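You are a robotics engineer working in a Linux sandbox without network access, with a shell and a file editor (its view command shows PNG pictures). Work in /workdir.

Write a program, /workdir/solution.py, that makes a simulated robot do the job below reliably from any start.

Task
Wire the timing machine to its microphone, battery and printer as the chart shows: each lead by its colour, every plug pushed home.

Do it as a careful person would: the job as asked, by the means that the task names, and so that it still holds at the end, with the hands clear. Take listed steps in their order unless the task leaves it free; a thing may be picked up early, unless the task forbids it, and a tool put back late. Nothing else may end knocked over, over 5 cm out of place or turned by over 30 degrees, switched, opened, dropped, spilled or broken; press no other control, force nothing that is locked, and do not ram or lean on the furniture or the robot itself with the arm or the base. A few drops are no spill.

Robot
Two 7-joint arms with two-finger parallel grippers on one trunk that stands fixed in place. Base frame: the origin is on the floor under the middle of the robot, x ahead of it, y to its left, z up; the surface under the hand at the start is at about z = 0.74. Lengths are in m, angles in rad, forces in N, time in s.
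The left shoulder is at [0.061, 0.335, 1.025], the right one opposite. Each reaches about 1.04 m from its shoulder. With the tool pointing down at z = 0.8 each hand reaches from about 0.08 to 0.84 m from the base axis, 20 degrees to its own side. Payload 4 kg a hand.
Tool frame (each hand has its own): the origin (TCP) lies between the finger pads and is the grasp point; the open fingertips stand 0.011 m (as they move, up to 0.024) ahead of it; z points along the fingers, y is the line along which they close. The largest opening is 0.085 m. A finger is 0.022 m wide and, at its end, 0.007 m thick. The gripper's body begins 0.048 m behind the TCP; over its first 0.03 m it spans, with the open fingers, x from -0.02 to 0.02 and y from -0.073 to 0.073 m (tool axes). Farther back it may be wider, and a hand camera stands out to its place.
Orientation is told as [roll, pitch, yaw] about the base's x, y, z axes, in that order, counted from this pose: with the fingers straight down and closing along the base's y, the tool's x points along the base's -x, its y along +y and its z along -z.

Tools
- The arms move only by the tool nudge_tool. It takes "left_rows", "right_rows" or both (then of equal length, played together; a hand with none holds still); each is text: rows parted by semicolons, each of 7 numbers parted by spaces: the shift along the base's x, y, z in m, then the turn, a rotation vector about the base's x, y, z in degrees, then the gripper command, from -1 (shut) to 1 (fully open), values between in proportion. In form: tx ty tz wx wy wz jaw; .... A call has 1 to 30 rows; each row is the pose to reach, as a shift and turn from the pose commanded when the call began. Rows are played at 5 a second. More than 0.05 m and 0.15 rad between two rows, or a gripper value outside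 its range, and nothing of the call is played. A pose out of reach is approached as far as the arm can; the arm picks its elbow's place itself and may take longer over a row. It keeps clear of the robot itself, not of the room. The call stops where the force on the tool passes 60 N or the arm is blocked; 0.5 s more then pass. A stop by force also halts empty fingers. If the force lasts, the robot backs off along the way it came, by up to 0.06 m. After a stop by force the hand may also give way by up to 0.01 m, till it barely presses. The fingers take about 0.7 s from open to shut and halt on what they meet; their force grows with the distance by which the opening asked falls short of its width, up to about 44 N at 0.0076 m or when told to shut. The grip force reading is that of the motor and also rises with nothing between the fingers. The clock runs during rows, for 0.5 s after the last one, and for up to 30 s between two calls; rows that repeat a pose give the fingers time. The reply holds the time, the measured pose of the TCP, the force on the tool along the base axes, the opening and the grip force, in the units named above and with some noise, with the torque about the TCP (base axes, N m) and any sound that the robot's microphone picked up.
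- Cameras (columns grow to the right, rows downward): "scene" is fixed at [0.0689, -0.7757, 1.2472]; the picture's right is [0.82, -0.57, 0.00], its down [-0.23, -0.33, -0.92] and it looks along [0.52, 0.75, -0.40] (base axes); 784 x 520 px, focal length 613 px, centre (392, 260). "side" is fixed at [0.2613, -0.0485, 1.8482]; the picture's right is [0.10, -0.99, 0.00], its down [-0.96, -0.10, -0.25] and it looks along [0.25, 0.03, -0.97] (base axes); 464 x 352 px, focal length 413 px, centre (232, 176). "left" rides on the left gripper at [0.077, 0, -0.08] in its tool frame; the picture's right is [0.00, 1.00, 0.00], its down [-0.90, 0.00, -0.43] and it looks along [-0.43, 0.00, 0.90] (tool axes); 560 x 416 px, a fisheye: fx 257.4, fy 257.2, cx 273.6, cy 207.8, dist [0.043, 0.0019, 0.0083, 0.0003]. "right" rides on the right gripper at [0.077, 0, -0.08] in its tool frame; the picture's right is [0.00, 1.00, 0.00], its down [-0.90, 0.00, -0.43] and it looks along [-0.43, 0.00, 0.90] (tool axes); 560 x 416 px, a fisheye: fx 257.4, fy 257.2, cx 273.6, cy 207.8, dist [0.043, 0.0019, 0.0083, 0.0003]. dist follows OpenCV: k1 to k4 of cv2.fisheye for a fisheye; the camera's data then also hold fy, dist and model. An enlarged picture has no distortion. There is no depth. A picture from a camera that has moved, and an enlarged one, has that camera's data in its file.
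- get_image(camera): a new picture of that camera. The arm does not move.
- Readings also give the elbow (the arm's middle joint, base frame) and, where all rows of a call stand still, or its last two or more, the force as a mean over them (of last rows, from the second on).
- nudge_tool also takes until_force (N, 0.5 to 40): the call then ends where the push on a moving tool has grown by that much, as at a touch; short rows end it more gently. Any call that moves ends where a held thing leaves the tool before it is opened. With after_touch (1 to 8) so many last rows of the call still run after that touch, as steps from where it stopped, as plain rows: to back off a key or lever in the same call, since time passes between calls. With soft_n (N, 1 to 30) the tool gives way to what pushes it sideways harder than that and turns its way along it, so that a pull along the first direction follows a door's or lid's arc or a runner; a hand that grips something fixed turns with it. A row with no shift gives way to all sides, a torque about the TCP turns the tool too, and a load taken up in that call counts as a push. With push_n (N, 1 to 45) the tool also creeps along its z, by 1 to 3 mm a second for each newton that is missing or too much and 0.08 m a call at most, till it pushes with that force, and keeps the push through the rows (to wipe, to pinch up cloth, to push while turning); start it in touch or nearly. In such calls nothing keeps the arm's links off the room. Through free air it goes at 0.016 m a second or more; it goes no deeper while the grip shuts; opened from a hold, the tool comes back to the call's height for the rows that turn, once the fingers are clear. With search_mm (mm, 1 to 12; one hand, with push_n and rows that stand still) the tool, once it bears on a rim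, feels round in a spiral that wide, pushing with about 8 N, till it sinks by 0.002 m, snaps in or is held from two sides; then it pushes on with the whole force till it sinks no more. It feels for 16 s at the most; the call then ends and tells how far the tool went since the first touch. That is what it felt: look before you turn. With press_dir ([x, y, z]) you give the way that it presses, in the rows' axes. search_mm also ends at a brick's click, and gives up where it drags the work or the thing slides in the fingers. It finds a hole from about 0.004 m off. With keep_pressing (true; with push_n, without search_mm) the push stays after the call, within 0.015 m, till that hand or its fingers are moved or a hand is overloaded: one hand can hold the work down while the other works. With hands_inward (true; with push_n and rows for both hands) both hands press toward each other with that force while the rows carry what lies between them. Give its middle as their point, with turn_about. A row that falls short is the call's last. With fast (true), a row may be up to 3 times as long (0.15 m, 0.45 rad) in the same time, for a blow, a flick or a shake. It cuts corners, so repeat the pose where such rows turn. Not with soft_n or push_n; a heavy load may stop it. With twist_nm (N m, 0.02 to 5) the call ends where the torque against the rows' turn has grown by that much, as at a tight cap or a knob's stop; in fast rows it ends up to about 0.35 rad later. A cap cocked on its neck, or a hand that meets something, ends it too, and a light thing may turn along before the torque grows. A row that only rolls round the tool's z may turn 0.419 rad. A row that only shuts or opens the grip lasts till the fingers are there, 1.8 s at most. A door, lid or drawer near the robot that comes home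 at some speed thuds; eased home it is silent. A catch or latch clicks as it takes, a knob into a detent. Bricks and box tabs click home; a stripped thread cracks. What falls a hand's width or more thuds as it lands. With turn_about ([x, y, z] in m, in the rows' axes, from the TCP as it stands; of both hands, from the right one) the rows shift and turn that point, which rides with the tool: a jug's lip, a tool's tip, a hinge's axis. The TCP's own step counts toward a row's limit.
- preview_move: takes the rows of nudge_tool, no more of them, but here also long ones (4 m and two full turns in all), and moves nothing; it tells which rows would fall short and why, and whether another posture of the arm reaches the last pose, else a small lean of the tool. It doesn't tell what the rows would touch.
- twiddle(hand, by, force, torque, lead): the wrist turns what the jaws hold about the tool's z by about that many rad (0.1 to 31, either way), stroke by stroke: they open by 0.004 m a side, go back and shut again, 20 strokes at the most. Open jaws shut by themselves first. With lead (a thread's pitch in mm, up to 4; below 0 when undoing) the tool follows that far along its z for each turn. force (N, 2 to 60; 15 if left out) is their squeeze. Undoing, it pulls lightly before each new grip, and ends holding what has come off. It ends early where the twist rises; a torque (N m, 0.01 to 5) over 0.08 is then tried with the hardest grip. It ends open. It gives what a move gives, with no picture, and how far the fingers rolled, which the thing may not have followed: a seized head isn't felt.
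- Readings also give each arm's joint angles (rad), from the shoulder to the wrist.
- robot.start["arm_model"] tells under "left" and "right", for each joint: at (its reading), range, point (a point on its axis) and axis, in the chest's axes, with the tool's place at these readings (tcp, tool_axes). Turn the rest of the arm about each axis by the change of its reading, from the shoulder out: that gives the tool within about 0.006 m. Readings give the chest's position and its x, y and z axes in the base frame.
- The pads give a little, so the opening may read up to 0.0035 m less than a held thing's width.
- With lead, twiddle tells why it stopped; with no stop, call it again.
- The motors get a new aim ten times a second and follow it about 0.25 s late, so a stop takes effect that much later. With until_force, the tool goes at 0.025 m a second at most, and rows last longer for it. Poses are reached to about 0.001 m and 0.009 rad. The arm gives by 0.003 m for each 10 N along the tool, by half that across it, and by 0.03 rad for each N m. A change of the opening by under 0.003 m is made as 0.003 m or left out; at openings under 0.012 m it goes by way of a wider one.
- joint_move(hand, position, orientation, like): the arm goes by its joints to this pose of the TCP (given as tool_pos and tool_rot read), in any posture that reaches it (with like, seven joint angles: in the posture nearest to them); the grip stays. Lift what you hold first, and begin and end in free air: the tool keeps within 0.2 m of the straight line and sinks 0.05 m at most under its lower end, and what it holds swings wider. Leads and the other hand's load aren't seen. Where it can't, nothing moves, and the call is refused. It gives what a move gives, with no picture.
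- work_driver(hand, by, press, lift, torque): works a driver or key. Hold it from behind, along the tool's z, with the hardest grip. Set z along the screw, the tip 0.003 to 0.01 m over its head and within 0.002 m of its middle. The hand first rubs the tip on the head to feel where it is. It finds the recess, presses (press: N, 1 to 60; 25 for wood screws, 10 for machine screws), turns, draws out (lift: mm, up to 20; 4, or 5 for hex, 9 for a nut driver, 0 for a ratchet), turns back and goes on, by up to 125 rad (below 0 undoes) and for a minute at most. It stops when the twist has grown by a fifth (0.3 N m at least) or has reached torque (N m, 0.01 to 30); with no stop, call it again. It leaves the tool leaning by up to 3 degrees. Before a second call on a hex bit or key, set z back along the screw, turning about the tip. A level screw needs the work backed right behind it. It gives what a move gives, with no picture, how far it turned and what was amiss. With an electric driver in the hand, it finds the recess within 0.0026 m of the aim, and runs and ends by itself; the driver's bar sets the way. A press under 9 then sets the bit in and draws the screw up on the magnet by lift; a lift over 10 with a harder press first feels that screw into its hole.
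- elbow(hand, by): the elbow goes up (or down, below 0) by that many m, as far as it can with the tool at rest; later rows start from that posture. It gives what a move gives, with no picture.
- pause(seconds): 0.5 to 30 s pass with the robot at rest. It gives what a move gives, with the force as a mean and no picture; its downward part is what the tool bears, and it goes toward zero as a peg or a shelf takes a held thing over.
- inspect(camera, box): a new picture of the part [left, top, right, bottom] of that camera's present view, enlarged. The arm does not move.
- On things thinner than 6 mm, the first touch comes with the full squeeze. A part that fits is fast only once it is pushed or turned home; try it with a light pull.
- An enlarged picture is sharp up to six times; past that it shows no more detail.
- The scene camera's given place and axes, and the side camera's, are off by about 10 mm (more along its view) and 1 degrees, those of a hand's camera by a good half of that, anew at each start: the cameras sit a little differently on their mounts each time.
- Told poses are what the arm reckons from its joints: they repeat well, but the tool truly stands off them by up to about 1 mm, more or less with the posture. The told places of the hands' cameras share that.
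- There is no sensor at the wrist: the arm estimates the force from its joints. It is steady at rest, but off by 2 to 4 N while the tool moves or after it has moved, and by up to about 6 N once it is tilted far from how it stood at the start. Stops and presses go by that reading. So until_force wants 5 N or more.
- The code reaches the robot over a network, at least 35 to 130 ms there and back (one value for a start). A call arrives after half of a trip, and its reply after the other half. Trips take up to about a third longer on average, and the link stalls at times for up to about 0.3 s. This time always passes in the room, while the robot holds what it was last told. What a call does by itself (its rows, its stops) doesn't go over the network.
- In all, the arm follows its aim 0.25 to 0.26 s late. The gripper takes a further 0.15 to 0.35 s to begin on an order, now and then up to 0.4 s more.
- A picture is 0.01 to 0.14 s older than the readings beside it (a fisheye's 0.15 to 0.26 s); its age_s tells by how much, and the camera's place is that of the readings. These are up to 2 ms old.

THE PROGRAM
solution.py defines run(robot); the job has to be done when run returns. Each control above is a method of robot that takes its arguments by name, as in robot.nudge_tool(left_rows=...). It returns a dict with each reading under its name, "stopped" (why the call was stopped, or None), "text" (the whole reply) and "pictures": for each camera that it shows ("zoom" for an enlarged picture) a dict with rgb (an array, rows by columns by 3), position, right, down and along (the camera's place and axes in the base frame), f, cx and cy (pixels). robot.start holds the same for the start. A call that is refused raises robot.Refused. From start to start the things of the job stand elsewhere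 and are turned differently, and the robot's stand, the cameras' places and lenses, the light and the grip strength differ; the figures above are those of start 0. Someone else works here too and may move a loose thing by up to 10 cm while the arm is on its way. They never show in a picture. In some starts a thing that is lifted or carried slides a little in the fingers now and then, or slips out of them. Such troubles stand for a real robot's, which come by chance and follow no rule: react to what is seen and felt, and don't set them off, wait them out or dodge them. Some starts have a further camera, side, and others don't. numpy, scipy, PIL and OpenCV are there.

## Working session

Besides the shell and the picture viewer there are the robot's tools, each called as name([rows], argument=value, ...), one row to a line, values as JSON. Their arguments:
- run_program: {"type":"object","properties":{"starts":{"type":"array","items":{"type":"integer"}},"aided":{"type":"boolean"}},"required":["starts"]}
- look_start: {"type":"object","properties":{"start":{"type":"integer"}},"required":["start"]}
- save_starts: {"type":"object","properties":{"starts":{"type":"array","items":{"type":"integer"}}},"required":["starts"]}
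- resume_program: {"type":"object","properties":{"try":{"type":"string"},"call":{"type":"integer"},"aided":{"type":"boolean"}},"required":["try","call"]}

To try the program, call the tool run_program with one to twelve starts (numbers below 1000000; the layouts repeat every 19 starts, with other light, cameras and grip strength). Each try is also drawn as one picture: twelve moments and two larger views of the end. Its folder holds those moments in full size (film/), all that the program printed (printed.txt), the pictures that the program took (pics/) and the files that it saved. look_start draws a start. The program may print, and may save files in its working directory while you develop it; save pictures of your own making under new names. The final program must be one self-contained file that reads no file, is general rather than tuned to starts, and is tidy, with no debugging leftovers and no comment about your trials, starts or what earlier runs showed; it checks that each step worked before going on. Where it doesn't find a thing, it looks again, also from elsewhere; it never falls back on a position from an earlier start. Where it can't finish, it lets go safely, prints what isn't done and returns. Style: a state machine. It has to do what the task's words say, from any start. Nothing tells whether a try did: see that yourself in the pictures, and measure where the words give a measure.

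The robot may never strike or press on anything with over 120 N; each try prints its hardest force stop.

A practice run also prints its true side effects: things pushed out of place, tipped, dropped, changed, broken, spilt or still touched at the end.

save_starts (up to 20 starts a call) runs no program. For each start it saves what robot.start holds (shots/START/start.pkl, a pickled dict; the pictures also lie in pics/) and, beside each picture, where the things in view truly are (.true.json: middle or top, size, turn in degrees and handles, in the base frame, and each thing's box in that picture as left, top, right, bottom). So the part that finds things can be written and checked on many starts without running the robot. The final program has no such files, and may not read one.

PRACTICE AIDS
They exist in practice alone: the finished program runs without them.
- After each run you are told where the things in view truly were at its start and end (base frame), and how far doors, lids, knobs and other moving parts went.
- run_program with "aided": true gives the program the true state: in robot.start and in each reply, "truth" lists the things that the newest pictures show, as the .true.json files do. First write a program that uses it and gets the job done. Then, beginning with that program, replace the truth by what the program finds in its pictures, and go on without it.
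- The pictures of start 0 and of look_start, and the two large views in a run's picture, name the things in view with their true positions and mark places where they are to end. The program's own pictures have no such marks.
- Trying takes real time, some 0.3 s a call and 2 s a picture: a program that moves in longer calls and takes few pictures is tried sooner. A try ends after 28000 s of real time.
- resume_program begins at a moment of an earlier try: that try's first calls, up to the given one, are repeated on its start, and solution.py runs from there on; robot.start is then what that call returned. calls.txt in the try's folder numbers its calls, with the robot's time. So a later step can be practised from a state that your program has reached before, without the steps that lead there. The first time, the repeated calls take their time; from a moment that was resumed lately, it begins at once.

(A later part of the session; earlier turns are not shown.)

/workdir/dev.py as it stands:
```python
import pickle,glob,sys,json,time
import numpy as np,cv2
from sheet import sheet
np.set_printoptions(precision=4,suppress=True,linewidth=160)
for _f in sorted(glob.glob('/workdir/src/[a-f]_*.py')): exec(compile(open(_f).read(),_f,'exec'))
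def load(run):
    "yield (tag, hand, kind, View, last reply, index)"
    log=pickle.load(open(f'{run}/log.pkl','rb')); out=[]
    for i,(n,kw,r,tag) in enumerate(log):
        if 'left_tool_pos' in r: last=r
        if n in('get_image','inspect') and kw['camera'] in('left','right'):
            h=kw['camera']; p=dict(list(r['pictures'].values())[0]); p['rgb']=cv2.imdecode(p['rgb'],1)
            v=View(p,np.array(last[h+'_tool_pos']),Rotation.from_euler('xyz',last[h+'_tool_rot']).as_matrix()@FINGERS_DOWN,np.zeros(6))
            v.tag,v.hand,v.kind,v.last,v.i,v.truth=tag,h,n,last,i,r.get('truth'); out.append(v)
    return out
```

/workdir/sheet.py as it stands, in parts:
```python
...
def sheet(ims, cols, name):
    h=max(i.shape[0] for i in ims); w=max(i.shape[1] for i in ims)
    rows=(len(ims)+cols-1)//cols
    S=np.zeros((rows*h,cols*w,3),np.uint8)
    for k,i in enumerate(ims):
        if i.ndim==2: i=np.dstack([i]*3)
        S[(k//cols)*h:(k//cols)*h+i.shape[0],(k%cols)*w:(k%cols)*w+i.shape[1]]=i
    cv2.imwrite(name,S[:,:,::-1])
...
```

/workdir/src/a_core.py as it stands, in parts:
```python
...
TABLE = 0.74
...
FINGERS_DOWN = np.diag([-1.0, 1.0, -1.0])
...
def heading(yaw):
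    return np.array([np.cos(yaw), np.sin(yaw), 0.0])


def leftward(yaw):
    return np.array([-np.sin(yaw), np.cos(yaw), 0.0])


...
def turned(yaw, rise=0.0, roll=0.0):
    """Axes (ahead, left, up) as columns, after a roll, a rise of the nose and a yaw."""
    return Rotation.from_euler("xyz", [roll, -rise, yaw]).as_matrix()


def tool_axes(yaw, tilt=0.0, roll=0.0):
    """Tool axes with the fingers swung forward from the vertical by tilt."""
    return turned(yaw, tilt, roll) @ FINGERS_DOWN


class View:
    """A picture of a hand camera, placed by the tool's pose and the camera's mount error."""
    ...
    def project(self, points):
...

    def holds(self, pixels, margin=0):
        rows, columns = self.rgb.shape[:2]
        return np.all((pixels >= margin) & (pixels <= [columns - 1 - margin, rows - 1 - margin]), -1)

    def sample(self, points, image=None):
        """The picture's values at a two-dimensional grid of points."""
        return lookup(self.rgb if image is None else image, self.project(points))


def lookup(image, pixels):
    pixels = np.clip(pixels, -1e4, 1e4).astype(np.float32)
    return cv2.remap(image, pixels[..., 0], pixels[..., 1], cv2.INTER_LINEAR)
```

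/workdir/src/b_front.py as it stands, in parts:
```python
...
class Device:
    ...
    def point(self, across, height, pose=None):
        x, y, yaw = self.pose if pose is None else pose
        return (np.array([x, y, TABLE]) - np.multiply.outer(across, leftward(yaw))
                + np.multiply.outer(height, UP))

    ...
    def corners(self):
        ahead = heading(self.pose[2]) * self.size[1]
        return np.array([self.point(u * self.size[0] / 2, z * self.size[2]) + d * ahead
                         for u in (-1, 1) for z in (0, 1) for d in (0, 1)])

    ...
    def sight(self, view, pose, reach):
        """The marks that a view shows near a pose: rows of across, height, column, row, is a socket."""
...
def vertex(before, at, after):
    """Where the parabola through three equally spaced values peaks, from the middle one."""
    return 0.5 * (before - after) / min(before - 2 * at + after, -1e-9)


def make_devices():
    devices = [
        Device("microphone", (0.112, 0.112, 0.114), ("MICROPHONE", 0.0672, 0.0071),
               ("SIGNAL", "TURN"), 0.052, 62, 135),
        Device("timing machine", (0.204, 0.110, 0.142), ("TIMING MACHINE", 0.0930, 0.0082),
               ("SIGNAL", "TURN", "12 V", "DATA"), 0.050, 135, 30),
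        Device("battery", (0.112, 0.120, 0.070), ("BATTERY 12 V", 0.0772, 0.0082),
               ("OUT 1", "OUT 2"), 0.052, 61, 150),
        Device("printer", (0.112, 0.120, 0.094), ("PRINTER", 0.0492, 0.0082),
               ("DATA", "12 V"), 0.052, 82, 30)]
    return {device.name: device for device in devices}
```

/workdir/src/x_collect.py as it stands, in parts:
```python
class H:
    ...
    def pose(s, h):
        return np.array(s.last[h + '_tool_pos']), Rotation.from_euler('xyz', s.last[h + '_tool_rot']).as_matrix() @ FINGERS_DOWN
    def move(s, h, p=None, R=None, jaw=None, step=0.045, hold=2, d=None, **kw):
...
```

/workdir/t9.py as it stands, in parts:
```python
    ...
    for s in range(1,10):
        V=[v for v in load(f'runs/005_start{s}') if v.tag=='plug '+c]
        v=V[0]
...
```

```bash
cd /workdir; sed -n '/^def run/,$p' runs/004_start0/solution.py; head -c 2500 runs/004_start0/calls.txt; python - <<'E'
import pickle
d=pickle.load(open('shots/0/start.pkl','rb'))
for h in('left','right'):
    print([ (round(j['at'],2),j['range']) for j in d['arm_model'][h]['joints']] if 'joints' in d['arm_model'][h] else d['arm_model'][h])
for s in range(19):
    d=pickle.load(open(f'shots/{s}/start.pkl','rb')); print(s,d['left_tool_pos'],d['right_tool_pos'],d['left_tool_rot'],d['left_joint angles'][-1],d['right_joint angles'][-1])
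E
grep -h -i -m3 "preview" runs/00[23]*/calls.txt | cut -c1-400; cat runs/002_start0/printed.txt | cut -c1-600 | head -12
```

```text
def run(robot):
    x=X(robot)
    np.set_printoptions(precision=4,suppress=True)
    L={'red':(0.048,0.010,0.011),'green':(0.048,0.010,0.011),'white':(0.047,0.009,0.016),'blue':(0.051,0.013,0.015),'yellow':(0.068,0.030,0.013)}
    def plug(h,col,near,sock,syaw):
        T=x.pic('scene')['truth']
        t=min([t for t in T if t['name']==col+' plug'],key=lambda t:np.hypot(t['centre'][0]-near[0],t['centre'][1]-near[1]))
        print(t)
        yaw=t['yaw']+90; a=np.radians(yaw); e=np.array([np.cos(a),np.sin(a),0])
        sh=np.array(t['centre'])+e*(L[col][0]/2-L[col][1])+[0,-0.001,0]
        g=sh-e*0.0215; g[2]=0.74+0.0275
        x.move(h,g+[0,0,0.06],ori(yaw,20),jaw=jawof(0.03),hold=3)
        x.move(h,g+[0,0,0.006],ori(yaw,20))
        r=x.move(h,d=[0,0,-0.012],step=0.001,until_force=6,hold=0); print('touch',r[h+'_tool_pos'],r[h+'_contact_force'],r['stopped'],r[h+'_finger_gap'])
        x.move(h,g,ori(yaw,20))
        r=x.move(h,jaw=-1,hold=2); print('grip',r[h+'_tool_pos'],r[h+'_contact_force'],r[h+'_finger_gap'],r[h+'_grip_force'])
        p=x.pose(h)[0]; off=(sh-p)@e,(t['centre'][2]-0.0005-p[2]); print(off)
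        x.move(h,d=[0,0,0.04])
        x.pic(h,'held'); x.zoom(h,[230,210,320,300],'held')
        a=np.radians(syaw); e=np.array([np.cos(a),np.sin(a),0])
        q=np.array(sock)-e*(off[0]+L[col][1])-[0,0,off[1]]
        x.move(h,q-e*0.02,ori(syaw,20),step=0.02)
        x.move(h,q-e*0.004,ori(syaw,20),hold=2)
        x.move(h,q-e*0.004,ori(syaw,20),hold=2)
        x.pic(h,'front'); r=x.zoom(h,[230,210,320,300],'front')
        for k in range(int(L[col][1]*1000/1.5)+10):
            r=x.move(h,d=e*0.0015,hold=2); p=x.pose(h)[0]-q
            print(k,'depth %.1f side %.1f up %.1f'%(p@e*1000,np.cross(e,p)[2]*1000,p[2]*1000),r[h+'_contact_force'],r[h+'_moment'],r['stopped'],[l for l in r['text'].split('\n') if not l.startswith(('left','right','chest','time'))])
            if -np.dot(r[h+'_contact_force'],e)>35: break
        x.pic(h,'in'); x.zoom(h,[230,210,320,300],'in')
        x.move(h,d=-e*0.003)
        x.move(h,jaw=jawof(0.03),hold=3)
        x.move(h,d=-e*0.02+[0,0,0.05])
        x.pic(h,'after'); x.zoom(h,[200,150,350,300],'after')
        x.move(h,d=-e*0.02+[0,0,0.05])
    plug('right','red',(0.533,-0.063),[0.6514,-0.1336,0.78],6.05)
    plug('right','red',(0.6,0.05),[0.6341,0.0129,0.78],3.0)
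    plug('right','white',(0.53,-0.21),[0.6632,-0.2687,0.78],-11)
    x.move('right',[0.45,-0.4,1.0],ori(0,0),jaw=1)
    plug('left','yellow',(0.52,0.32),[0.6289,0.2615,0.78],-2.95)
    x.save()
1 0.1 s get_image
2 3.0 s nudge_tool
3 4.2 s nudge_tool
4 7.2 s nudge_tool
5 8.1 s nudge_tool
6 9.9 s nudge_tool
7 10.8 s nudge_tool
8 10.9 s get_image
9 10.9 s inspect
10 12.9 s nudge_tool
11 14.1 s nudge_tool
12 15.2 s nudge_tool
13 15.3 s get_image
14 15.3 s inspect
15 16.5 s nudge_tool
16 17.6 s nudge_tool
17 18.8 s nudge_tool
18 19.9 s nudge_tool
19 21.1 s nudge_tool
20 22.2 s nudge_tool
21 23.4 s nudge_tool
22 24.6 s nudge_tool
23 25.7 s nudge_tool
24 26.9 s nudge_tool
25 28.0 s nudge_tool
26 29.2 s nudge_tool
27 30.3 s nudge_tool
28 31.5 s nudge_tool
29 32.6 s nudge_tool
30 33.8 s nudge_tool
31 33.8 s get_image
32 33.9 s inspect
33 34.9 s nudge_tool
34 37.6 s nudge_tool
35 38.8 s nudge_tool
36 38.9 s get_image
37 38.9 s inspect
38 40.1 s nudge_tool
39 40.1 s get_image
40 42.5 s nudge_tool
41 43.7 s nudge_tool
42 46.7 s nudge_tool
43 47.6 s nudge_tool
44 49.4 s nudge_tool
45 50.3 s nudge_tool
46 50.4 s get_image
47 50.4 s inspect
48 52.6 s nudge_tool
49 53.8 s nudge_tool
50 54.9 s nudge_tool
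51 55.0 s get_image
52 55.0 s inspect
53 56.2 s nudge_tool
54 57.4 s nudge_tool
55 58.5 s nudge_tool
56 59.6 s nudge_tool
57 60.8 s nudge_tool
58 62.0 s nudge_tool
59 63.1 s nudge_tool
60 64.3 s nudge_tool
61 65.4 s nudge_tool
62 66.6 s nudge_tool
63 67.7 s nudge_tool
64 68.9 s nudge_tool
65 70.0 s nudge_tool
66 71.2 s nudge_tool
67 72.3 s nudge_tool
68 73.5 s nudge_tool
69 73.5 s get_image
70 73.6 s inspect
71 74.6 s nudge_tool
72 77.4 s nudge_tool
73 78.5 s nudge_tool
74 78.6 s get_image
75 78.6 s inspect
76 79.8 s nudge_tool
77 79.9 s get_image
78 82.4 s nudge_tool
79 83.6 s nudge_tool
80 86.2 s nudge_tool
81 87.2 s nudge_tool
82 88.7 s nudge_tool
83 89.8 s nudge_tool
84 89.8 s get_image
85 89.9 s inspect
86 91.6 s nudge_tool
87 92.8 s nudge_tool
88 94.0 s nudge_tool
89 94.0 s get_image
90 94.1 s inspect
91 95.2 s nudge_tool
92 96.4 s nudge_tool
93 97.5 s nudge_tool
94 98.7 s nudge_tool
95 99.8 s nudge_tool
96 101.0 s nudge_tool
97 102.2 s nudge_tool
98 103.3 s nudge_tool
99 104.5 s nudge_tool
100 105.6 s nudge_tool
101 106.8 s nudge_tool
102 107.9 s nudge_tool
103 109.1 s nudge_tool
104 110.2 s nudge_tool
105 111.4 s nudge_tool
106 112.5 s nudge_tool
107 112.6 s get_image
108 112.6 s inspect
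109 113.6 s nudge_tool
110 116.2 s nudge_tool
111 117.3 s nudge_tool
112 117.4 s get_image
113 117.5 s inspect
114 118.6 s nudge_tool
115 120.6 s nudge_tool
116 120.6 s get_image
117 123.6 s nudge_tool
118 124.8 s nudge_tool
119 127.8 s nudge_tool
120 128.7 s nudge_tool
1{'at': [0.11257, 0.20001, -0.34872, 1.31441, 0.06702, 1.63747, 2.69339], 'range': [[-3.05433, 3.05433], [-2.19911, 2.19911], [-3.05433, 3.05433], [0.03491, 2.53073], [-3.05433, 3.05433], [-2.04204, 2.04204], [-3.05433, 3.05433]], 'point': [[0.06, 0.33, -0.1284], [0.0606, 0.3353, 0.0], [0.1028, 0.337, 0.2062], [0.1416, 0.3266, 0.4128], [0.326, 0.2304, 0.4274], [0.4211, 0.1843, 0.4346], [0.4211, 0.1838, 0.2671]], 'axis': [[0.0, 0.0, -1.0], [0.1123, 0.9937, 0.0], [0.1974, -0.0223, 0.9801], [0.4382, 0.8963, -0.0679], [0.8983, -0.4341, 0.0679], [0.4351, 0.9004, -0.0011], [0.0007, -0.0015, -1.0]], 'slides': [False, False, False, False, False, False, False], 'tcp': [0.4212, 0.1836, 0.1251], 'tool_axes': [[-1.0, 0.0019, -0.0007], [0.0019, 1.0, -0.0015], [0.0007, -0.0015, -1.0]]}
{'at': [-0.43476, 0.21136, -0.91647, 1.56696, 0.16842, 1.44618, 2.64993], 'range': [[-3.05433, 3.05433], [-2.19911, 2.19911], [-3.05433, 3.05433], [0.03491, 2.53073], [-3.05433, 3.05433], [-2.04204, 2.04204], [-3.05433, 3.05433]], 'point': [[0.06, -0.33, -0.1284], [0.0577, -0.3349, 0.0], [0.0951, -0.3592, 0.2057], [0.1322, -0.3722, 0.4125], [0.3117, -0.2689, 0.3877], [0.4042, -0.2191, 0.3746], [0.4042, -0.2189, 0.2072]], 'axis': [[0.0, 0.0, 1.0], [0.4211, 0.907, 0.0], [-0.1902, 0.0883, -0.9778], [-0.4474, 0.8787, 0.1664], [-0.8746, -0.4688, 0.1238], [-0.4724, 0.8814, 0.0], [-0.0004, -0.0002, 1.0]], 'slides': [False, False, False, False, False, False, False], 'tcp': [0.4043, -0.2189, 0.0651], 'tool_axes': [[-1.0, -0.0003, -0.0004], [-0.0003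, 1.0, 0.0002], [0.0004, 0.0002, -1.0]]}
0 [0.4213, 0.1838, 1.1499] [0.4045, -0.2186, 1.09] [-0.002, 0.0, -0.002] 2.693 2.649
1 [0.4403, 0.3191, 1.1055] [0.3726, -0.048, 1.0629] [0.0, -0.002, 0.002] 2.484 2.361
2 [0.4205, 0.4647, 1.0807] [0.375, 0.0256, 1.0793] [0.0, 0.0, 0.002] -2.56 2.327
3 [0.3731, 0.2689, 1.15] [0.4542, -0.0692, 1.0574] [0.0, 0.0, 0.001] 2.59 2.459
4 [0.436, 0.3234, 1.1202] [0.4479, -0.1026, 1.05] [0.0, -0.002, 0.002] 2.267 2.433
5 [0.4075, 0.2119, 1.0833] [0.4459, -0.1117, 1.0763] [0.0, 0.002, -0.002] 2.733 2.457
6 [0.4433, 0.1227, 1.1382] [0.4729, -0.2674, 1.09] [0.0, 0.0, 0.002] 2.517 2.512
7 [0.4898, 0.3914, 1.0471] [0.3763, -0.0136, 1.0982] [0.0, 0.002, 0.002] -2.777 2.361
8 [0.3714, 0.0589, 1.1443] [0.405, -0.2165, 1.1122] [0.0, 0.0, 0.0] 2.337 2.473
9 [0.4928, 0.229, 1.0526] [0.4222, -0.1817, 1.1004] [0.0, 0.0, 0.0] 2.506 2.485
10 [0.4434, 0.1224, 1.0433] [0.5039, -0.2037, 1.0488] [0.0, 0.0, 0.0] 2.44 2.573
11 [0.5033, 0.2957, 1.0688] [0.4529, -0.0793, 1.1216] [0.002, 0.0, 0.0] 2.279 2.464
12 [0.4857, 0.2433, 1.0537] [0.4201, -0.1876, 1.1316] [-0.002, -0.002, 0.0] 2.815 2.576
13 [0.4707, 0.2712, 1.065] [0.4517, -0.0859, 1.0921] [0.0, 0.0, 0.001] 2.498 2.466
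14 [0.4114, 0.206, 1.1388] [0.4453, -0.1151, 1.1033] [-0.001, -0.002, 0.002] 2.738 2.499
15 [0.4582, 0.2917, 1.0788] [0.3731, -0.047, 1.0851] [-0.002, 0.0, 0.002] 2.318 2.377
16 [0.4742, 0.265, 1.0448] [0.4242, -0.1759, 1.1424] [0.0, 0.0, 0.003] 2.712 2.611
17 [0.4196, 0.1876, 1.142] [0.4478, -0.1047, 1.0752] [0.002, 0.002, 0.003] 2.621 2.473
18 [0.4579, 0.2927, 1.0726] [0.368, -0.0783, 1.1356] [0.0, -0.002, 0.002] 2.374 2.457
['stopped', 'text', 'time_s', 'left_tool_pos', 'left_tool_rot', 'left_contact_force', 'left_moment', 'left_finger_gap', 'left_grip_force', 'left_joint angles', 'left_elbow', 'right_tool_pos', 'right_tool_rot', 'right_contact_force', 'right_moment', 'right_finger_gap', 'right_grip_force', 'right_joint angles', 'right_elbow', 'chest position', 'chest axes', 'truth', 'pictures', 'arm_model'] ['Refused', '__class__', '__copy__', '__deepcopy__', '__delattr__', '__dict__', '__dir__', '__doc__', '__eq__', '__firstlineno__', '__format__', '__ge__', '__getattr__', '__getattribute__', '__getstate__', '_
[{'name': 'yellow lead', 'centre': [0.413, 0.278, 0.743], 'corners': [[0.365, 0.253, 0.742], [0.487, 0.233, 0.746], [0.49, 0.317, 0.746], [0.363, 0.309, 0.742]], 'top_z': 0.747}, {'name': 'yellow plug', 'centre': [0.522, 0.316, 0.746], 'size': [0.013, 0.013, 0.068], 'yaw': -92.0, 'tilt': 90, 'foot_top_z': [0.74, 0.753]}, {'name': 'yellow plug', 'centre': [0.519, 0.232, 0.746], 'size': [0.013, 0.013, 0.068], 'yaw': -92.0, 'tilt': 90, 'foot_top_z': [0.74, 0.753]}, {'name': 'blue lead', 'centre': [0.414, 0.135, 0.743], 'corners': [[0.351, 0.121, 0.742], [0.485, 0.076, 0.746], [0.503, 0.158, 0.746
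time_s: 2.4
left_tool_pos: [0.4213, 0.1838, 1.1499]
left_tool_rot: [-0.002, 0.0, -0.002]
left_contact_force: [0.1, -0.5, 1.7]
left_moment: [0.12, -0.1, 0.13]
left_finger_gap: 0.0852
left_grip_force: 0.1
left_joint angles: [0.112, 0.199, -0.349, 1.314, 0.066, 1.637, 2.693]
left_elbow: [0.1412, 0.327, 1.4378]
right_tool_pos: [0.5796, -0.2908, 0.8601]
```

```bash
cd /workdir; cat > exp2.py <<'E'
def run(robot):
    x = H(robot); rad = np.radians; np.set_printoptions(precision=2, suppress=True, linewidth=200)
    rng = np.random.default_rng(1)
    x.move('right', [0.42, -0.45, 1.05], tool_axes(0))
    first = True
    for h, sg, y0, y1 in (('left', 1, 0.0, 0.45), ('right', -1, -0.45, 0.12)):
        for k in range(14):
            p = np.array([rng.uniform(0.42, 0.62), rng.uniform(y0, y1), 0.95]); yaw = rng.choice([-45, -25, 0, 25, 45])
            R = tool_axes(rad(yaw), rad(20))
            p0, R0 = x.pose(h); w = np.degrees(Rotation.from_matrix(R @ R0.T).as_rotvec())
            pv = robot.preview_move(**{h + '_rows': ' '.join('%.4f' % v for v in [*(p - p0), *w, 1])})
            r = x.move(h, p, R)
            p1, R1 = x.pose(h); e = np.linalg.norm(p1 - p), np.degrees(Rotation.from_matrix(R @ R1.T).magnitude())
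            print(h, p[:2], yaw, 'err %.3f %.1f' % e, np.array(r[h + '_joint angles']), np.array(r[h + '_elbow']))
            if first or e[0] > 0.003 or e[1] > 1: print('   PV', {k: v for k, v in pv.items()}); print('   R', [l for l in r['text'].split('\n') if not l.startswith(('left_', 'right_', 'chest', 'time'))]); first = False
        x.move(h, [0.42, sg * 0.5, 1.05], tool_axes(0))
E
cat src/a_core.py src/x_collect.py exp2.py > solution.py
```

```text
(no output)
```

run_program(starts=[0,7], aided=true)

```text
start 0: the program ran to its end; ended at 83 s after 59 calls; force stops 0; side effects: none; picture: runs/006_start0/film.png
truly, at the start (base frame, m): yellow lead middle [0.413, 0.278, 0.743]; yellow plug middle [0.522, 0.316, 0.746], turned -92.0 degrees; yellow plug middle [0.519, 0.232, 0.746], turned -92.0 degrees; blue lead middle [0.414, 0.135, 0.743]; blue plug middle [0.526, 0.153, 0.746], turned -103.0 degrees; blue plug middle [0.508, 0.071, 0.746], turned -103.0 degrees; red lead middle [0.422, -0.05, 0.743]; red plug middle [0.511, 0.018, 0.746], turned -74.0 degrees; red plug middle [0.533, -0.063, 0.746], turned -74.0 degrees; white lead middle [0.43, -0.166, 0.743]; white plug middle [0.536, -0.129, 0.745], turned -93.0 degrees; white plug middle [0.532, -0.213, 0.745], turned -93.0 degrees; green lead middle [0.357, -0.309, 0.742]; green plug middle [0.452, -0.248, 0.746], turned -80.0 degrees; green plug middle [0.467, -0.331, 0.746], turned -80.0 degrees; battery pack middle [0.714, -0.152, 0.775], turned -84.0 degrees
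truly, at the end (base frame, m): yellow lead middle [0.413, 0.278, 0.743]; yellow plug middle [0.522, 0.316, 0.746], turned -92.0 degrees; yellow plug middle [0.519, 0.232, 0.746], turned -92.0 degrees; blue lead middle [0.414, 0.135, 0.743]; blue plug middle [0.526, 0.153, 0.746], turned -103.0 degrees; blue plug middle [0.508, 0.071, 0.746], turned -103.0 degrees; red lead middle [0.422, -0.05, 0.743]; red plug middle [0.511, 0.018, 0.746], turned -74.0 degrees; red plug middle [0.533, -0.063, 0.746], turned -74.0 degrees; white lead middle [0.43, -0.166, 0.743]; white plug middle [0.536, -0.129, 0.745], turned -93.0 degrees; white plug middle [0.532, -0.213, 0.745], turned -93.0 degrees; green lead middle [0.357, -0.309, 0.742]; green plug middle [0.452, -0.248, 0.746], turned -80.0 degrees; green plug middle [0.467, -0.331, 0.746], turned -80.0 degrees; strip printer middle [0.718, -0.305, 0.787], turned -101.0 degrees
  1.37 -2.09  1.93  1.38  1.68  2.53] [0.28 0.68 1.11]
left [0.53 0.01] 0 err 0.001 0.3 [ 0.05  1.13 -1.64  1.52  1.48  1.66  1.57] [0.44 0.32 1.21]
left [0.57 0.24] 45 err 0.000 0.3 [-0.35  1.04 -1.55  1.59  1.36  1.7   1.13] [0.39 0.47 1.24]
left [0.58 0.14] -25 err 0.001 0.5 [-0.38  1.18 -1.76  1.66  1.45  1.5   2.23] [0.41 0.48 1.19]
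left [0.51 0.06] -25 err 0.001 0.5 [-0.2   1.13 -1.75  1.74  1.43  1.52  1.99] [0.43 0.42 1.21]
left [0.46 0.12] 0 err 0.001 0.3 [-0.26  1.   -1.72  1.92  1.34  1.55  1.43] [0.4  0.43 1.26]
left [0.57 0.13] 0 err 0.001 0.3 [-0.25  1.1  -1.65  1.63  1.44  1.56  1.74] [0.42 0.43 1.22]
left [0.62 0.43] 0 err 0.001 0.3 [-0.91  1.24 -1.81  1.6   1.46  1.53  2.39] [0.29 0.65 1.17]
left [0.56 0.24] 45 err 0.001 0.2 [-0.35  0.94 -1.44  1.61  1.27  1.58  1.16] [0.37 0.46 1.28]
left [0.45 0.44] -25 err 0.001 0.0 [-1.27  1.27 -2.03  2.01  1.24  1.51  2.72] [0.17 0.72 1.16]
left [0.52 0.05] 0 err 0.001 0.4 [-0.07  0.97 -1.49  1.62  1.32  1.46  1.6 ] [0.4  0.36 1.27]
left [0.58 0.28] 25 err 0.001 0.3 [-0.54  0.94 -1.51  1.71  1.31  1.43  1.55] [0.34 0.51 1.28]
right [ 0.6  -0.43] 25 err 0.000 0.3 [-1.01  0.98 -1.46  1.58  1.    1.13  3.06] [ 0.23 -0.63  1.26]
right [ 0.51 -0.41] 0 err 0.001 0.3 [-1.15  0.7  -1.43  1.94  0.99  0.92  2.46] [ 0.16 -0.58  1.35]
right [0.55 0.04] -25 err 0.000 0.4 [ 0.4   0.87 -0.92  1.19  1.03  1.42  1.4 ] [ 0.36 -0.21  1.3 ]
right [0.47 0.03] 0 err 0.000 0.3 [ 0.26  0.74 -1.06  1.57  1.04  1.22  1.58] [ 0.33 -0.27  1.34]
right [ 0.52 -0.16] 45 err 0.000 0.3 [-0.59  0.89 -1.52  1.81  1.05  1.05  2.73] [ 0.32 -0.52  1.3 ]
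right [0.45 0.02] 25 err 0.001 0.3 [ 0.06  0.72 -1.23  1.73  1.06  1.07  1.95] [ 0.33 -0.32  1.34]
right [ 0.56 -0.  ] 45 err 0.001 0.2 [-0.12  1.04 -1.5   1.49  1.23  1.26  2.55] [ 0.42 -0.38  1.24]
right [ 0.58 -0.34] -45 err 0.000 0.1 [-0.55  0.78 -1.23  1.65  1.13  1.31  1.43] [ 0.3  -0.49  1.33]
right [0.44 0.04] 25 err 0.001 0.3 [ 0.09  0.86 -1.41  1.72  1.22  1.26  1.81] [ 0.38 -0.31  1.3 ]
right [ 0.6  -0.18] 45 err 0.001 0.3 [-0.55  1.1  -1.63  1.59  1.2   1.28  2.85] [ 0.37 -0.53  1.22]
right [ 0.47 -0.45] 45 err 0.001 0.1 [-1.06  1.56 -2.31  1.85  1.35  1.93  3.06] [ 0.25 -0.7   1.03]
right [0.56 0.03] 25 err 0.001 0.3 [ 0.04  1.23 -1.73  1.41  1.55  1.59  2.1 ] [ 0.45 -0.33  1.17]
right [ 0.48 -0.33] 25 err 0.001 0.3 [-0.9   1.33 -2.1   2.04  1.35  1.67  2.35] [ 0.3  -0.66  1.13]
right [0.58 0.1 ] 25 err 0.000 0.4 [ 0.24  1.24 -1.66  1.16  1.59  1.59  2.16] [ 0.45 -0.25  1.17]

start 7: the program ran to its end; ended at 81 s after 59 calls; force stops 0; side effects: none; picture: runs/006_start7/film.png
truly, at the start (base frame, m): yellow lead middle [0.319, 0.332, 0.743]; yellow plug middle [0.383, 0.429, 0.746], turned -55.0 degrees; yellow plug middle [0.432, 0.36, 0.746], turned -54.0 degrees; blue lead middle [0.317, 0.217, 0.743]; blue plug middle [0.398, 0.298, 0.746], turned -67.0 degrees; blue plug middle [0.431, 0.22, 0.746], turned -67.0 degrees; red lead middle [0.318, 0.116, 0.743]; red plug middle [0.422, 0.158, 0.746], turned -90.0 degrees; red plug middle [0.422, 0.074, 0.746], turned -90.0 degrees; white lead middle [0.386, 0.043, 0.744]; white plug middle [0.49, 0.071, 0.745], turned -94.0 degrees; white plug middle [0.484, -0.013, 0.745], turned -94.0 degrees; green lead middle [0.25, -0.073, 0.742]; green plug middle [0.346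, -0.016, 0.746], turned -82.0 degrees; green plug middle [0.359, -0.099, 0.746], turned -81.0 degrees; microphone stand middle [0.57, 0.385, 0.797], turned -80.0 degrees
truly, at the end (base frame, m): yellow lead middle [0.319, 0.332, 0.743]; yellow plug middle [0.383, 0.429, 0.746], turned -55.0 degrees; yellow plug middle [0.432, 0.36, 0.746], turned -54.0 degrees; blue lead middle [0.317, 0.217, 0.743]; blue plug middle [0.398, 0.298, 0.746], turned -67.0 degrees; blue plug middle [0.431, 0.22, 0.746], turned -67.0 degrees; red lead middle [0.318, 0.116, 0.743]; red plug middle [0.422, 0.158, 0.746], turned -90.0 degrees; red plug middle [0.422, 0.074, 0.746], turned -90.0 degrees; white lead middle [0.386, 0.043, 0.744]; white plug middle [0.49, 0.071, 0.745], turned -94.0 degrees; white plug middle [0.484, -0.013, 0.745], turned -94.0 degrees; green lead middle [0.25, -0.073, 0.742]; green plug middle [0.346, -0.016, 0.746], turned -82.0 degrees; green plug middle [0.359, -0.099, 0.746], turned -81.0 degrees; microphone stand middle [0.57, 0.385, 0.797], turned -80.0 degrees
0.073, 0.742], 'corners': [[0.194, -0.051, 0.739], [0.2, -0.112, 0.74], [0.337, -0.102, 0.746], [0.325, -0.019, 0.746]], 'top_z': 0.746}, {'name': 'green plug', 'centre': [0.346, -0.016, 0.746], 'size': [0.011, 0.011, 0.048], 'yaw': -82.0, 'tilt': 90, 'foot_top_z': [0.74, 0.751]}, {'name': 'green plug', 'centre': [0.359, -0.099, 0.746], 'size': [0.011, 0.011, 0.048], 'yaw': -81.0, 'tilt': 90, 'foot_top_z': [0.74, 0.751]}, {'name': 'microphone stand', 'centre': [0.57, 0.385, 0.797], 'size': [0.112, 0.112, 0.114], 'yaw': -80.0, 'tilt': 0, 'foot_top_z': [0.74, 0.854]}], 'pictures': {}}
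   R ['left hand out of reach, approached as far as the arm can: row 7 (row 7: joint 7 at its end (1 is at the shoulder); short by 0.013 m and 0.052 rad)', "left joints allow a turn about the tool's z of: [6.283, 0.0]"]
left [0.45 0.44] -25 err 0.001 0.4 [ 0.57  0.72  1.69  2.07 -1.1   1.39 -1.21] [0.3  0.19 1.34]
left [0.52 0.05] 0 err 0.001 0.6 [ 1.42  1.21  1.89  1.68 -1.29  1.51 -2.78] [ 0.14 -0.06  1.17]
left [0.58 0.28] 25 err 0.001 0.3 [ 1.03  1.17  1.89  1.77 -1.25  1.45 -2.73] [0.27 0.   1.18]
right [ 0.6  -0.43] 25 err 0.001 0.2 [-1.    0.98 -1.46  1.58  1.01  1.13  3.06] [ 0.24 -0.63  1.26]
right [ 0.51 -0.41] 0 err 0.001 0.2 [-1.15  0.7  -1.43  1.94  0.99  0.92  2.46] [ 0.16 -0.58  1.35]
right [0.55 0.04] -25 err 0.001 0.1 [ 0.4   0.88 -0.92  1.19  1.02  1.42  1.4 ] [ 0.36 -0.21  1.3 ]
right [0.47 0.03] 0 err 0.001 0.1 [ 0.26  0.74 -1.06  1.57  1.04  1.21  1.58] [ 0.33 -0.27  1.34]
right [ 0.52 -0.16] 45 err 0.001 0.3 [-0.59  0.89 -1.52  1.81  1.05  1.06  2.74] [ 0.32 -0.52  1.3 ]
right [0.45 0.02] 25 err 0.000 0.2 [ 0.06  0.72 -1.23  1.74  1.07  1.07  1.94] [ 0.33 -0.32  1.34]
right [ 0.56 -0.  ] 45 err 0.001 0.1 [-0.12  1.04 -1.5   1.49  1.23  1.25  2.55] [ 0.42 -0.38  1.24]
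right [ 0.58 -0.34] -45 err 0.000 0.4 [-0.56  0.78 -1.23  1.64  1.12  1.3   1.44] [ 0.3  -0.49  1.33]
right [0.44 0.04] 25 err 0.001 0.2 [ 0.09  0.86 -1.41  1.72  1.22  1.25  1.81] [ 0.37 -0.31  1.3 ]
right [ 0.6  -0.18] 45 err 0.001 0.5 [-0.55  1.1  -1.63  1.59  1.2   1.27  2.85] [ 0.37 -0.53  1.22]
right [ 0.47 -0.45] 45 err 0.001 0.5 [-1.06  1.55 -2.3   1.84  1.35  1.91  3.06] [ 0.25 -0.71  1.04]
right [0.56 0.03] 25 err 0.000 0.3 [ 0.04  1.21 -1.71  1.42  1.54  1.58  2.1 ] [ 0.45 -0.33  1.18]
right [ 0.48 -0.33] 25 err 0.000 0.3 [-0.9   1.32 -2.09  2.04  1.34  1.66  2.35] [ 0.3  -0.66  1.14]
right [0.58 0.1 ] 25 err 0.000 0.4 [ 0.24  1.23 -1.65  1.15  1.57  1.58  2.17] [ 0.45 -0.25  1.17]
```

```bash
cd /workdir; cat > t10.py <<'E'
from dev import *
ims=[]
for s in (8,6,0,2):
    d=pickle.load(open(f'shots/{s}/start.pkl','rb'))
    v=View(d['pictures']['left'],np.array(d['left_tool_pos']),FINGERS_DOWN,np.zeros(6))
    X,Y=np.meshgrid(np.arange(1.6,-0.6,-0.005),np.arange(2.0,-0.2,-0.005),indexing='ij')
    im=v.sample(np.stack([X,Y,0*X],-1))
    for y in (0.5,1.0,1.5): cv2.line(im,(int((2-y)/0.005),0),(int((2-y)/0.005),440),(255,0,0),1)
    ims.append(im)
sheet(ims,4,'v/a.png')
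E
python t10.py; sed -n 1,4p runs/006_start0/printed.txt | cut -c1-700;  grep PV runs/006_start7/printed.txt | cut -c1-700 | sed -n 2,3p
```

```text
left [0.52 0.43] -45 err 0.001 0.4 [-0.88  1.63 -2.4   1.75  1.51  2.05  3.06] [0.32 0.66 1.  ]
   PV {'stopped': None, 'text': 'every row is in reach', 'every row is in reach': '', 'truth': [{'name': 'yellow lead', 'centre': [0.413, 0.278, 0.743], 'corners': [[0.365, 0.253, 0.742], [0.487, 0.233, 0.746], [0.49, 0.317, 0.746], [0.363, 0.309, 0.742]], 'top_z': 0.747}, {'name': 'yellow plug', 'centre': [0.522, 0.316, 0.746], 'size': [0.013, 0.013, 0.068], 'yaw': -92.0, 'tilt': 90, 'foot_top_z': [0.74, 0.753]}, {'name': 'yellow plug', 'centre': [0.519, 0.232, 0.746], 'size': [0.013, 0.013, 0.068], 'yaw': -92.0, 'tilt': 90, 'foot_top_z': [0.74, 0.753]}, {'name': 'blue lead', 'centre': [0.414, 0.135, 0.743], 'corners': [[0.351, 0.121, 0.742], [0.485, 0.076, 0.746], [0.503, 0.158, 0.746], [0
   R ["left joints allow a turn about the tool's z of: [0.0, -6.283]"]
left [0.61 0.14] -45 err 0.001 0.2 [-0.36  1.37 -1.97  1.51  1.53  1.65  2.73] [0.44 0.49 1.11]
   PV {'stopped': None, 'text': 'left hand would fall short: row 1 (row 1: joint 7 at its end (1 is at the shoulder); short by 0.048 m and 0.157 rad; another posture of the arm reaches the last pose)', 'left hand would fall short': 'row 1 (row 1: joint 7 at its end (1 is at the shoulder); short by 0.048 m and 0.157 rad; another posture of the arm reaches the last pose)', 'truth': [{'name': 'yellow lead', 'centre': [0.319, 0.332, 0.743], 'corners': [[0.26, 0.322, 0.742], [0.297, 0.283, 0.742], [0.406, 0.342, 0.746], [0.357, 0.41, 0.746]], 'top_z': 0.747}, {'name': 'yellow plug', 'centre': [0.383, 0.429, 0.746], 'size': [0.013, 0.013, 0.068], 'yaw': -55.0, 'tilt': 90, 'foot_top_z':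 [0.74, 0.75
   PV {'stopped': None, 'text': 'left hand would fall short: row 1 (row 1: joint 6, 7 at its end (1 is at the shoulder); short by 0.011 m and 0.052 rad; another posture of the arm reaches the last pose)', 'left hand would fall short': 'row 1 (row 1: joint 6, 7 at its end (1 is at the shoulder); short by 0.011 m and 0.052 rad; another posture of the arm reaches the last pose)', 'truth': [{'name': 'yellow lead', 'centre': [0.319, 0.332, 0.743], 'corners': [[0.26, 0.322, 0.742], [0.297, 0.283, 0.742], [0.406, 0.342, 0.746], [0.357, 0.41, 0.746]], 'top_z': 0.747}, {'name': 'yellow plug', 'centre': [0.383, 0.429, 0.746], 'size': [0.013, 0.013, 0.068], 'yaw': -55.0, 'tilt': 90, 'foot_top_z': [0.74
```

View /workdir/v/a.png

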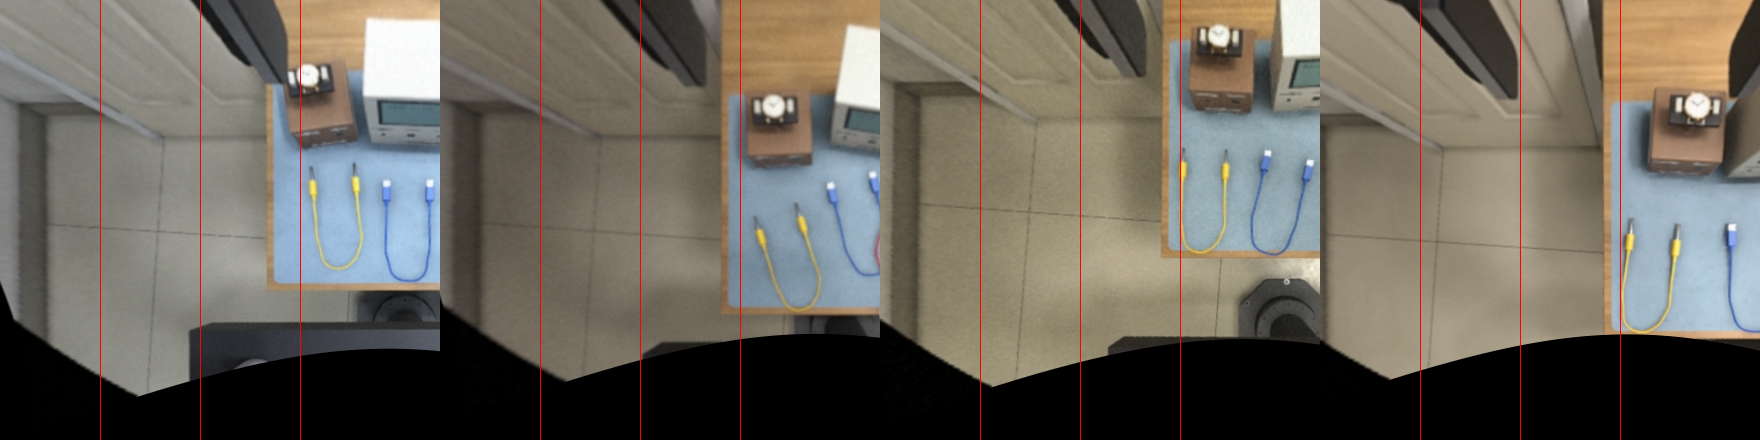

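```bash
cd /workdir; cat > src/c_plug.py <<'E'


# ---------------------------------------------------------------- the leads

BODY_LENGTH, SLEEVE_LENGTH, CABLE_LENGTH = 0.028, 0.010, 0.35


def ring(along, width, height, corner):
    """Points round a cross-section with rounded corners, in a plug's axes."""
    angles = np.radians(np.arange(0, 360, 90)[:, None] + np.linspace(0, 90, 5))
    signs = np.sign(np.stack([np.cos(angles), np.sin(angles)], -1).sum(1, keepdims=True))
    points = signs * [width / 2 - corner, height / 2 - corner] + corner * np.stack([np.cos(angles), np.sin(angles)], -1)
    return np.insert(points.reshape(-1, 2), 0, along, axis=1)


class Lead:
    """A cable with a like plug at each end.

    A plug's pose is x, y, z of its shoulder (where the metal tip leaves the body), yaw and rise.
    """

    def __init__(self, colour, sockets, body, tip, tint, spread, contrast):
        self.colour, self.sockets = colour, sockets
        self.width, self.height = body[0], body[-1]
        self.tip_length = tip[0]
        self.tint, self.spread, self.contrast = np.array(tint), spread, np.array(contrast, np.float32)
        self.round = len(body) == 1
        if self.round:
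            self.body = np.vstack([ring(s, body[0], body[0], body[0] / 2) for s in (0.0, -BODY_LENGTH)])
            self.grip_width = self.thickness = body[0] * np.cos(np.pi / 8)
        else:
            corner = 0.0015
            self.body = np.vstack([
                ring(end + way * corner * (1 - np.cos(a)), *(np.array(body) - 2 * corner * (1 - np.sin(a))),
                     corner * np.sin(a))
                for end, way in ((0.0, -1), (-BODY_LENGTH, 1)) for a in np.radians([10, 45, 90])])
            self.grip_width, self.thickness = body
        self.sleeve = np.vstack([ring(-BODY_LENGTH, 0.0076, 0.0076, 0.0038),
                                 ring(-BODY_LENGTH - SLEEVE_LENGTH, 0.0056, 0.0056, 0.0028)])
        self.tip = np.vstack([ring(s, tip[1], tip[-1], tip[-1] / 2) for s in (0.0, tip[0])])

    def shows(self, tint, brightness):
        """Which pixels have this lead's colour, from their tint and brightness against the mat."""
        match = np.linalg.norm(tint - self.tint, axis=-1) < self.spread
        if self.colour == "white":
            match &= (brightness > 0.18) & (tint[..., 0] - tint[..., 1] > 0.08)
        return match

    def rim(self, view, pose, spacing=0.001):
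        """Points along the body's outline in a view (in the plug's axes), and their outward directions."""
        pixels = view.project(placed(self.body, pose))
        order = cv2.convexHull(pixels.astype(np.float32), clockwise=False, returnPoints=False).ravel()
        order = np.append(order, order[0])
        steps = np.diff(pixels[order], axis=0)
        run = np.append(0, np.cumsum(np.linalg.norm(steps, axis=1)))
        marks = np.arange(0, run[-1], spacing / view.footprint(pose[:3]))
        side = np.searchsorted(run, marks, "right") - 1
        points = np.stack([np.interp(marks, run, self.body[order, i]) for i in range(3)], -1)
        normals = steps[side][:, ::-1] * [1, -1] / np.linalg.norm(steps[side], axis=1, keepdims=True)
        sleeve = cv2.convexHull(view.project(placed(self.sleeve, pose)).astype(np.float32))
        clear = [cv2.pointPolygonTest(sleeve, (float(u), float(v)), True) * view.footprint(pose[:3]) < -0.0007
                 for u, v in view.project(placed(points, pose))]
        return points[clear], normals[clear]

    def edges(self, view, pose, reach):
        """Outline points, outward directions and the pixels of the edges found near them."""
        points, normals = self.rim(view, pose)
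        step = 0.0001 / view.footprint(pose[:3])
        offsets = np.arange(-round(reach / 0.0001) - 8, round(reach / 0.0001) + 9) * step
        pixels = view.project(placed(points, pose))
        strength = view.rgb.astype(np.float32) @ self.contrast
        profiles = sum(lookup(strength, (pixels + side * step * normals[:, ::-1] * [1, -1])[:, None]
                              + offsets[:, None] * normals[:, None]) for side in (-3, 0, 3)) / 3
        falls = -np.gradient(cv2.GaussianBlur(profiles, (17, 1), 2.5), axis=1)[:, 8:-8]
        peaks = (falls * np.exp(-0.5 * np.linspace(-1, 1, falls.shape[1]) ** 2))[:, 1:-1].argmax(1) + 1
        sizes = falls[np.arange(len(peaks)), peaks]
        shifts = [peak + np.clip(vertex(*fall[peak - 1:peak + 2]), -1, 1) for fall, peak in zip(falls, peaks)]
        found = pixels + ((np.array(shifts) + 8) * step + offsets[0])[:, None] * normals
        good = (sizes > max(0.2 * np.percentile(sizes, 80), 0.5)) & view.holds(found, 3)
        return points[good], normals[good], found[good], len(points)

    def fit(self, views, pose, prior, leeway, reaches=(0.003, 0.0015, 0.0007)):
        """Refine a plug's pose on its outline. Returns it and the share of the outline found in each view."""
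        for reach in reaches:
            sights = [self.edges(view, pose, reach) for view in views]

            def gaps(p):
                return [((view.project(placed(points, p)) - found) * normals).sum(1) * view.footprint(pose[:3])
                        for view, (points, normals, found, _) in zip(views, sights)]

            def cost(p):
                scaled = np.concatenate(gaps(p)) / (reach / 3)
                return np.append(scaled / (1 + scaled ** 2) ** 0.4 * 1.5, (p - prior) / leeway)

            pose = least_squares(cost, pose, x_scale=[0.001, 0.001, 0.001, 0.05, 0.05], max_nfev=20).x
        return pose, [np.sum(abs(gap) < 0.0004) / sight[3] for gap, sight in zip(gaps(pose), sights)]


def placed(points, pose):
    """Points in a plug's axes, in the base frame."""
    return points @ turned(pose[3], pose[4]).T + pose[:3]


def make_leads():
    """The five leads, each with the two sockets that the chart gives it, the left one first."""
    machine = "timing machine"
    return [
        Lead("yellow", (("microphone", "SIGNAL"), (machine, "SIGNAL")), (0.014,), (0.030, 0.00635),
             (0.32, -1.53), 0.55, (0.5, 0.5, -1.0)),
        Lead("blue", (("microphone", "TURN"), (machine, "TURN")), (0.015, 0.013), (0.013, 0.012, 0.008),
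             (-0.40, 0.52), 0.30, (-0.3, -0.9, 1.0)),
        Lead("red", ((machine, "12 V"), ("battery", "OUT 1")), (0.012,), (0.010, 0.0055),
             (1.28, -0.19), 0.50, (1.0, -1.0, 0.0)),
        Lead("white", ((machine, "DATA"), ("printer", "DATA")), (0.016, 0.010), (0.009, 0.012, 0.0045),
             (0.15, -0.12), 0.17, (0.8, 0.2, 0.0)),
        Lead("green", (("battery", "OUT 2"), ("printer", "12 V")), (0.012,), (0.010, 0.0055),
             (-0.55, -0.70), 0.38, (-0.5, 1.0, -0.5))]


def tint_of(rgb):
    """Red and blue against green, on a log scale."""
    logs = np.log(np.asarray(rgb, np.float32) + 4.0)
    return logs[..., [0, 2]] - logs[..., 1:2]


class Plan:
    """A view from above, laid flat on the table in cells of a millimetre and sorted by colour."""

    CELL = 0.001

    def __init__(self, view, middle, half, mat_tint, leads, devices):
        self.view, self.origin = view, np.array(middle[:2]) - half
        rows, columns = np.indices((round(2 * half / self.CELL),) * 2)
        self.points = np.dstack([self.origin[0] + self.CELL * rows, self.origin[1] + self.CELL * columns,
                                 np.full(rows.shape, TABLE + 0.005)])
        pixels = view.project(self.points)
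        rgb = lookup(cv2.GaussianBlur(view.rgb, (0, 0), 0.3 * self.CELL / view.footprint(self.points[0, 0])), pixels)
        self.seen = view.holds(pixels, 2) & (rgb.max(-1) > 20)
        for device in devices:
            self.seen &= ~self.behind(device.corners())
        tint = tint_of(rgb)
        for _ in range(3):
            near = self.seen & (np.linalg.norm(tint - mat_tint, axis=-1) < 0.12)
            mat_tint = np.median(tint[near], 0) if near.sum() > 500 else mat_tint
        tint -= mat_tint
        light = np.log(rgb.mean(-1, dtype=np.float32) + 4.0)
        brightness = light - cv2.blur(cv2.morphologyEx(light, cv2.MORPH_OPEN, np.ones((25, 25))), (5, 5))
        self.colours = {lead.colour: self.seen & lead.shows(tint, brightness) for lead in leads}
        self.leads = np.any(list(self.colours.values()), 0)
        self.mat = self.seen & (np.linalg.norm(tint, axis=-1) < 0.13) & ~self.leads
        self.rgb = rgb

    def cells(self, points):
        """Row and column where the camera's sight through each point meets the plan."""
        ray = np.asarray(points) - self.view.eye
        spots = self.view.eye + ray * ((TABLE + 0.005 - self.view.eye[2]) / ray[..., 2:])
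        return (spots[..., :2] - self.origin) / self.CELL

    def behind(self, corners):
        """The cells that a convex thing hides."""
        mask = np.zeros(self.points.shape[:2], np.uint8)
        hull = cv2.convexHull(np.round(self.cells(corners)[:, ::-1]).astype(np.int32))
        return cv2.fillConvexPoly(mask, hull, 1) > 0

    def at(self, image, points):
        """A map's values at points; zero outside the plan."""
        cells = self.cells(points)
        return lookup(image.astype(np.float32), cells.reshape(1, -1, 2)[..., ::-1]).reshape(cells.shape[:-1])

    def plugs(self, lead):
        """Where a lead's plugs seem to lie: (score, pose), the best first."""
        own = self.colours[lead.colour]
        others = cv2.dilate((self.leads & ~own).astype(np.uint8), np.ones((3, 3))) > 0
        evidence = np.where(own, 1.0, np.where(others, 0.45, 0.0)).astype(np.float32)
        mass = cv2.blur(own.astype(np.float32), (11, 11))
        along, across = np.meshgrid(np.arange(-0.046, 0.0161, 0.001), np.arange(-0.013, 0.0131, 0.001))
        body = (abs(along + BODY_LENGTH / 2) < BODY_LENGTH / 2) & (abs(across) < lead.width / 2 - 0.0005)
        tail = (along < -BODY_LENGTH) & (abs(across) < 0.0021)
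        around = ((abs(across) > np.where(along < -BODY_LENGTH - 0.002, 0.005, lead.width / 2 + 0.0015))
                  | (along > (0.011 if lead.colour == "white" else 0.002)))
        ahead = around & (along > 0) & (abs(across) < 0.004)
        weights = 0.75 * body / body.sum() + 0.25 * tail / tail.sum() - 0.8 * around / around.sum()
        weights -= 0.1 * ahead / ahead.sum()
        yaws = np.radians(np.arange(-180, 180, 6))
        found = []
        for _ in range(12):
            row, column = np.unravel_index(mass.argmax(), mass.shape)
            if mass[row, column] < 0.55:
                break
            cv2.circle(mass, (int(column), int(row)), 14, 0, -1)
            best = (0.0, None)
            for yaw in yaws:
                s, t = np.meshgrid(np.arange(-0.046, 0.0441, 0.001), np.arange(-0.019, 0.0191, 0.001))
                grid = self.points[row, column] + s[..., None] * heading(yaw) + t[..., None] * leftward(yaw)
                scores = cv2.matchTemplate(self.at(evidence, grid), weights.astype(np.float32), cv2.TM_CCORR)
                _, score, _, (i, j) = cv2.minMaxLoc(scores)
                if score > best[0]:
                    best = (score, np.array([*grid[j + 13, i + 46, :2], TABLE + lead.thickness / 2, yaw, 0.0]))
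            if best[1] is not None:
                found.append(best)
        distinct = []
        for score, pose in sorted(found, key=lambda match: -match[0]):
            if all(np.linalg.norm(middle_of(pose) - middle_of(other)) > 0.011 for _, other in distinct):
                distinct.append((score, pose))
        return distinct


def middle_of(pose):
    return placed(np.array([-BODY_LENGTH / 2, 0.0, 0.0]), pose)
E
python - <<'E'
import re
s=open('/workdir/src/a_core.py').read()
s=s.replace('''    def holds(self''','''    def footprint(self, point):
        """The size of a pixel at a point."""
        return (point - self.eye) @ self.frame[2] / self.picture["f"]

    def holds(self''')
open('/workdir/src/a_core.py','w').write(s)
E
cat > t11.py <<'E'
from dev import *
leads=make_leads(); COL={'yellow':(255,255,0),'blue':(0,0,255),'red':(255,0,0),'white':(255,255,255),'green':(0,255,0)}
ims=[]
for s in map(int,sys.argv[1:]):
    VV=load(f'runs/005_start{s}')
    for v in VV:
        if not(v.tag.startswith('lead') and v.kind=='inspect'): continue
        w=[u for u in VV if u.hand==v.hand and u.tag.startswith('plug')][-1]
        t0=time.time()
        P=Plan(v,v.eye+[0.01,0,0],0.17,np.median(tint_of(w.rgb).reshape(-1,2),0),leads,[])
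        im=np.zeros_like(P.rgb); im[P.mat]=(90,110,130); im[P.seen&~P.mat]=(50,40,30)
        for c,m in P.colours.items(): im[m]=COL[c]
        im=im[::-1,::-1].copy()
        for L in leads:
            for sc,p in P.plugs(L):
                if sc<0.45: continue
                a,b=(339-P.cells(placed(np.array([[-0.028,0,0],[0,0,0]]),p))[:,::-1]).round().astype(int)
                cv2.arrowedLine(im,tuple(a),tuple(b),(255,0,255),1); cv2.putText(im,'%s%.2f'%(L.colour[0],sc),tuple(b),0,0.45,(0,255,255),1)
        ims.append(im)
    print(time.time()-t0)
sheet(ims,5,'v/a.png')
E
python t11.py 1 3 6 7 8
```

```text
0.8003065586090088
0.5087809562683105
0.5912442207336426
0.7653543949127197
0.7868854999542236
```

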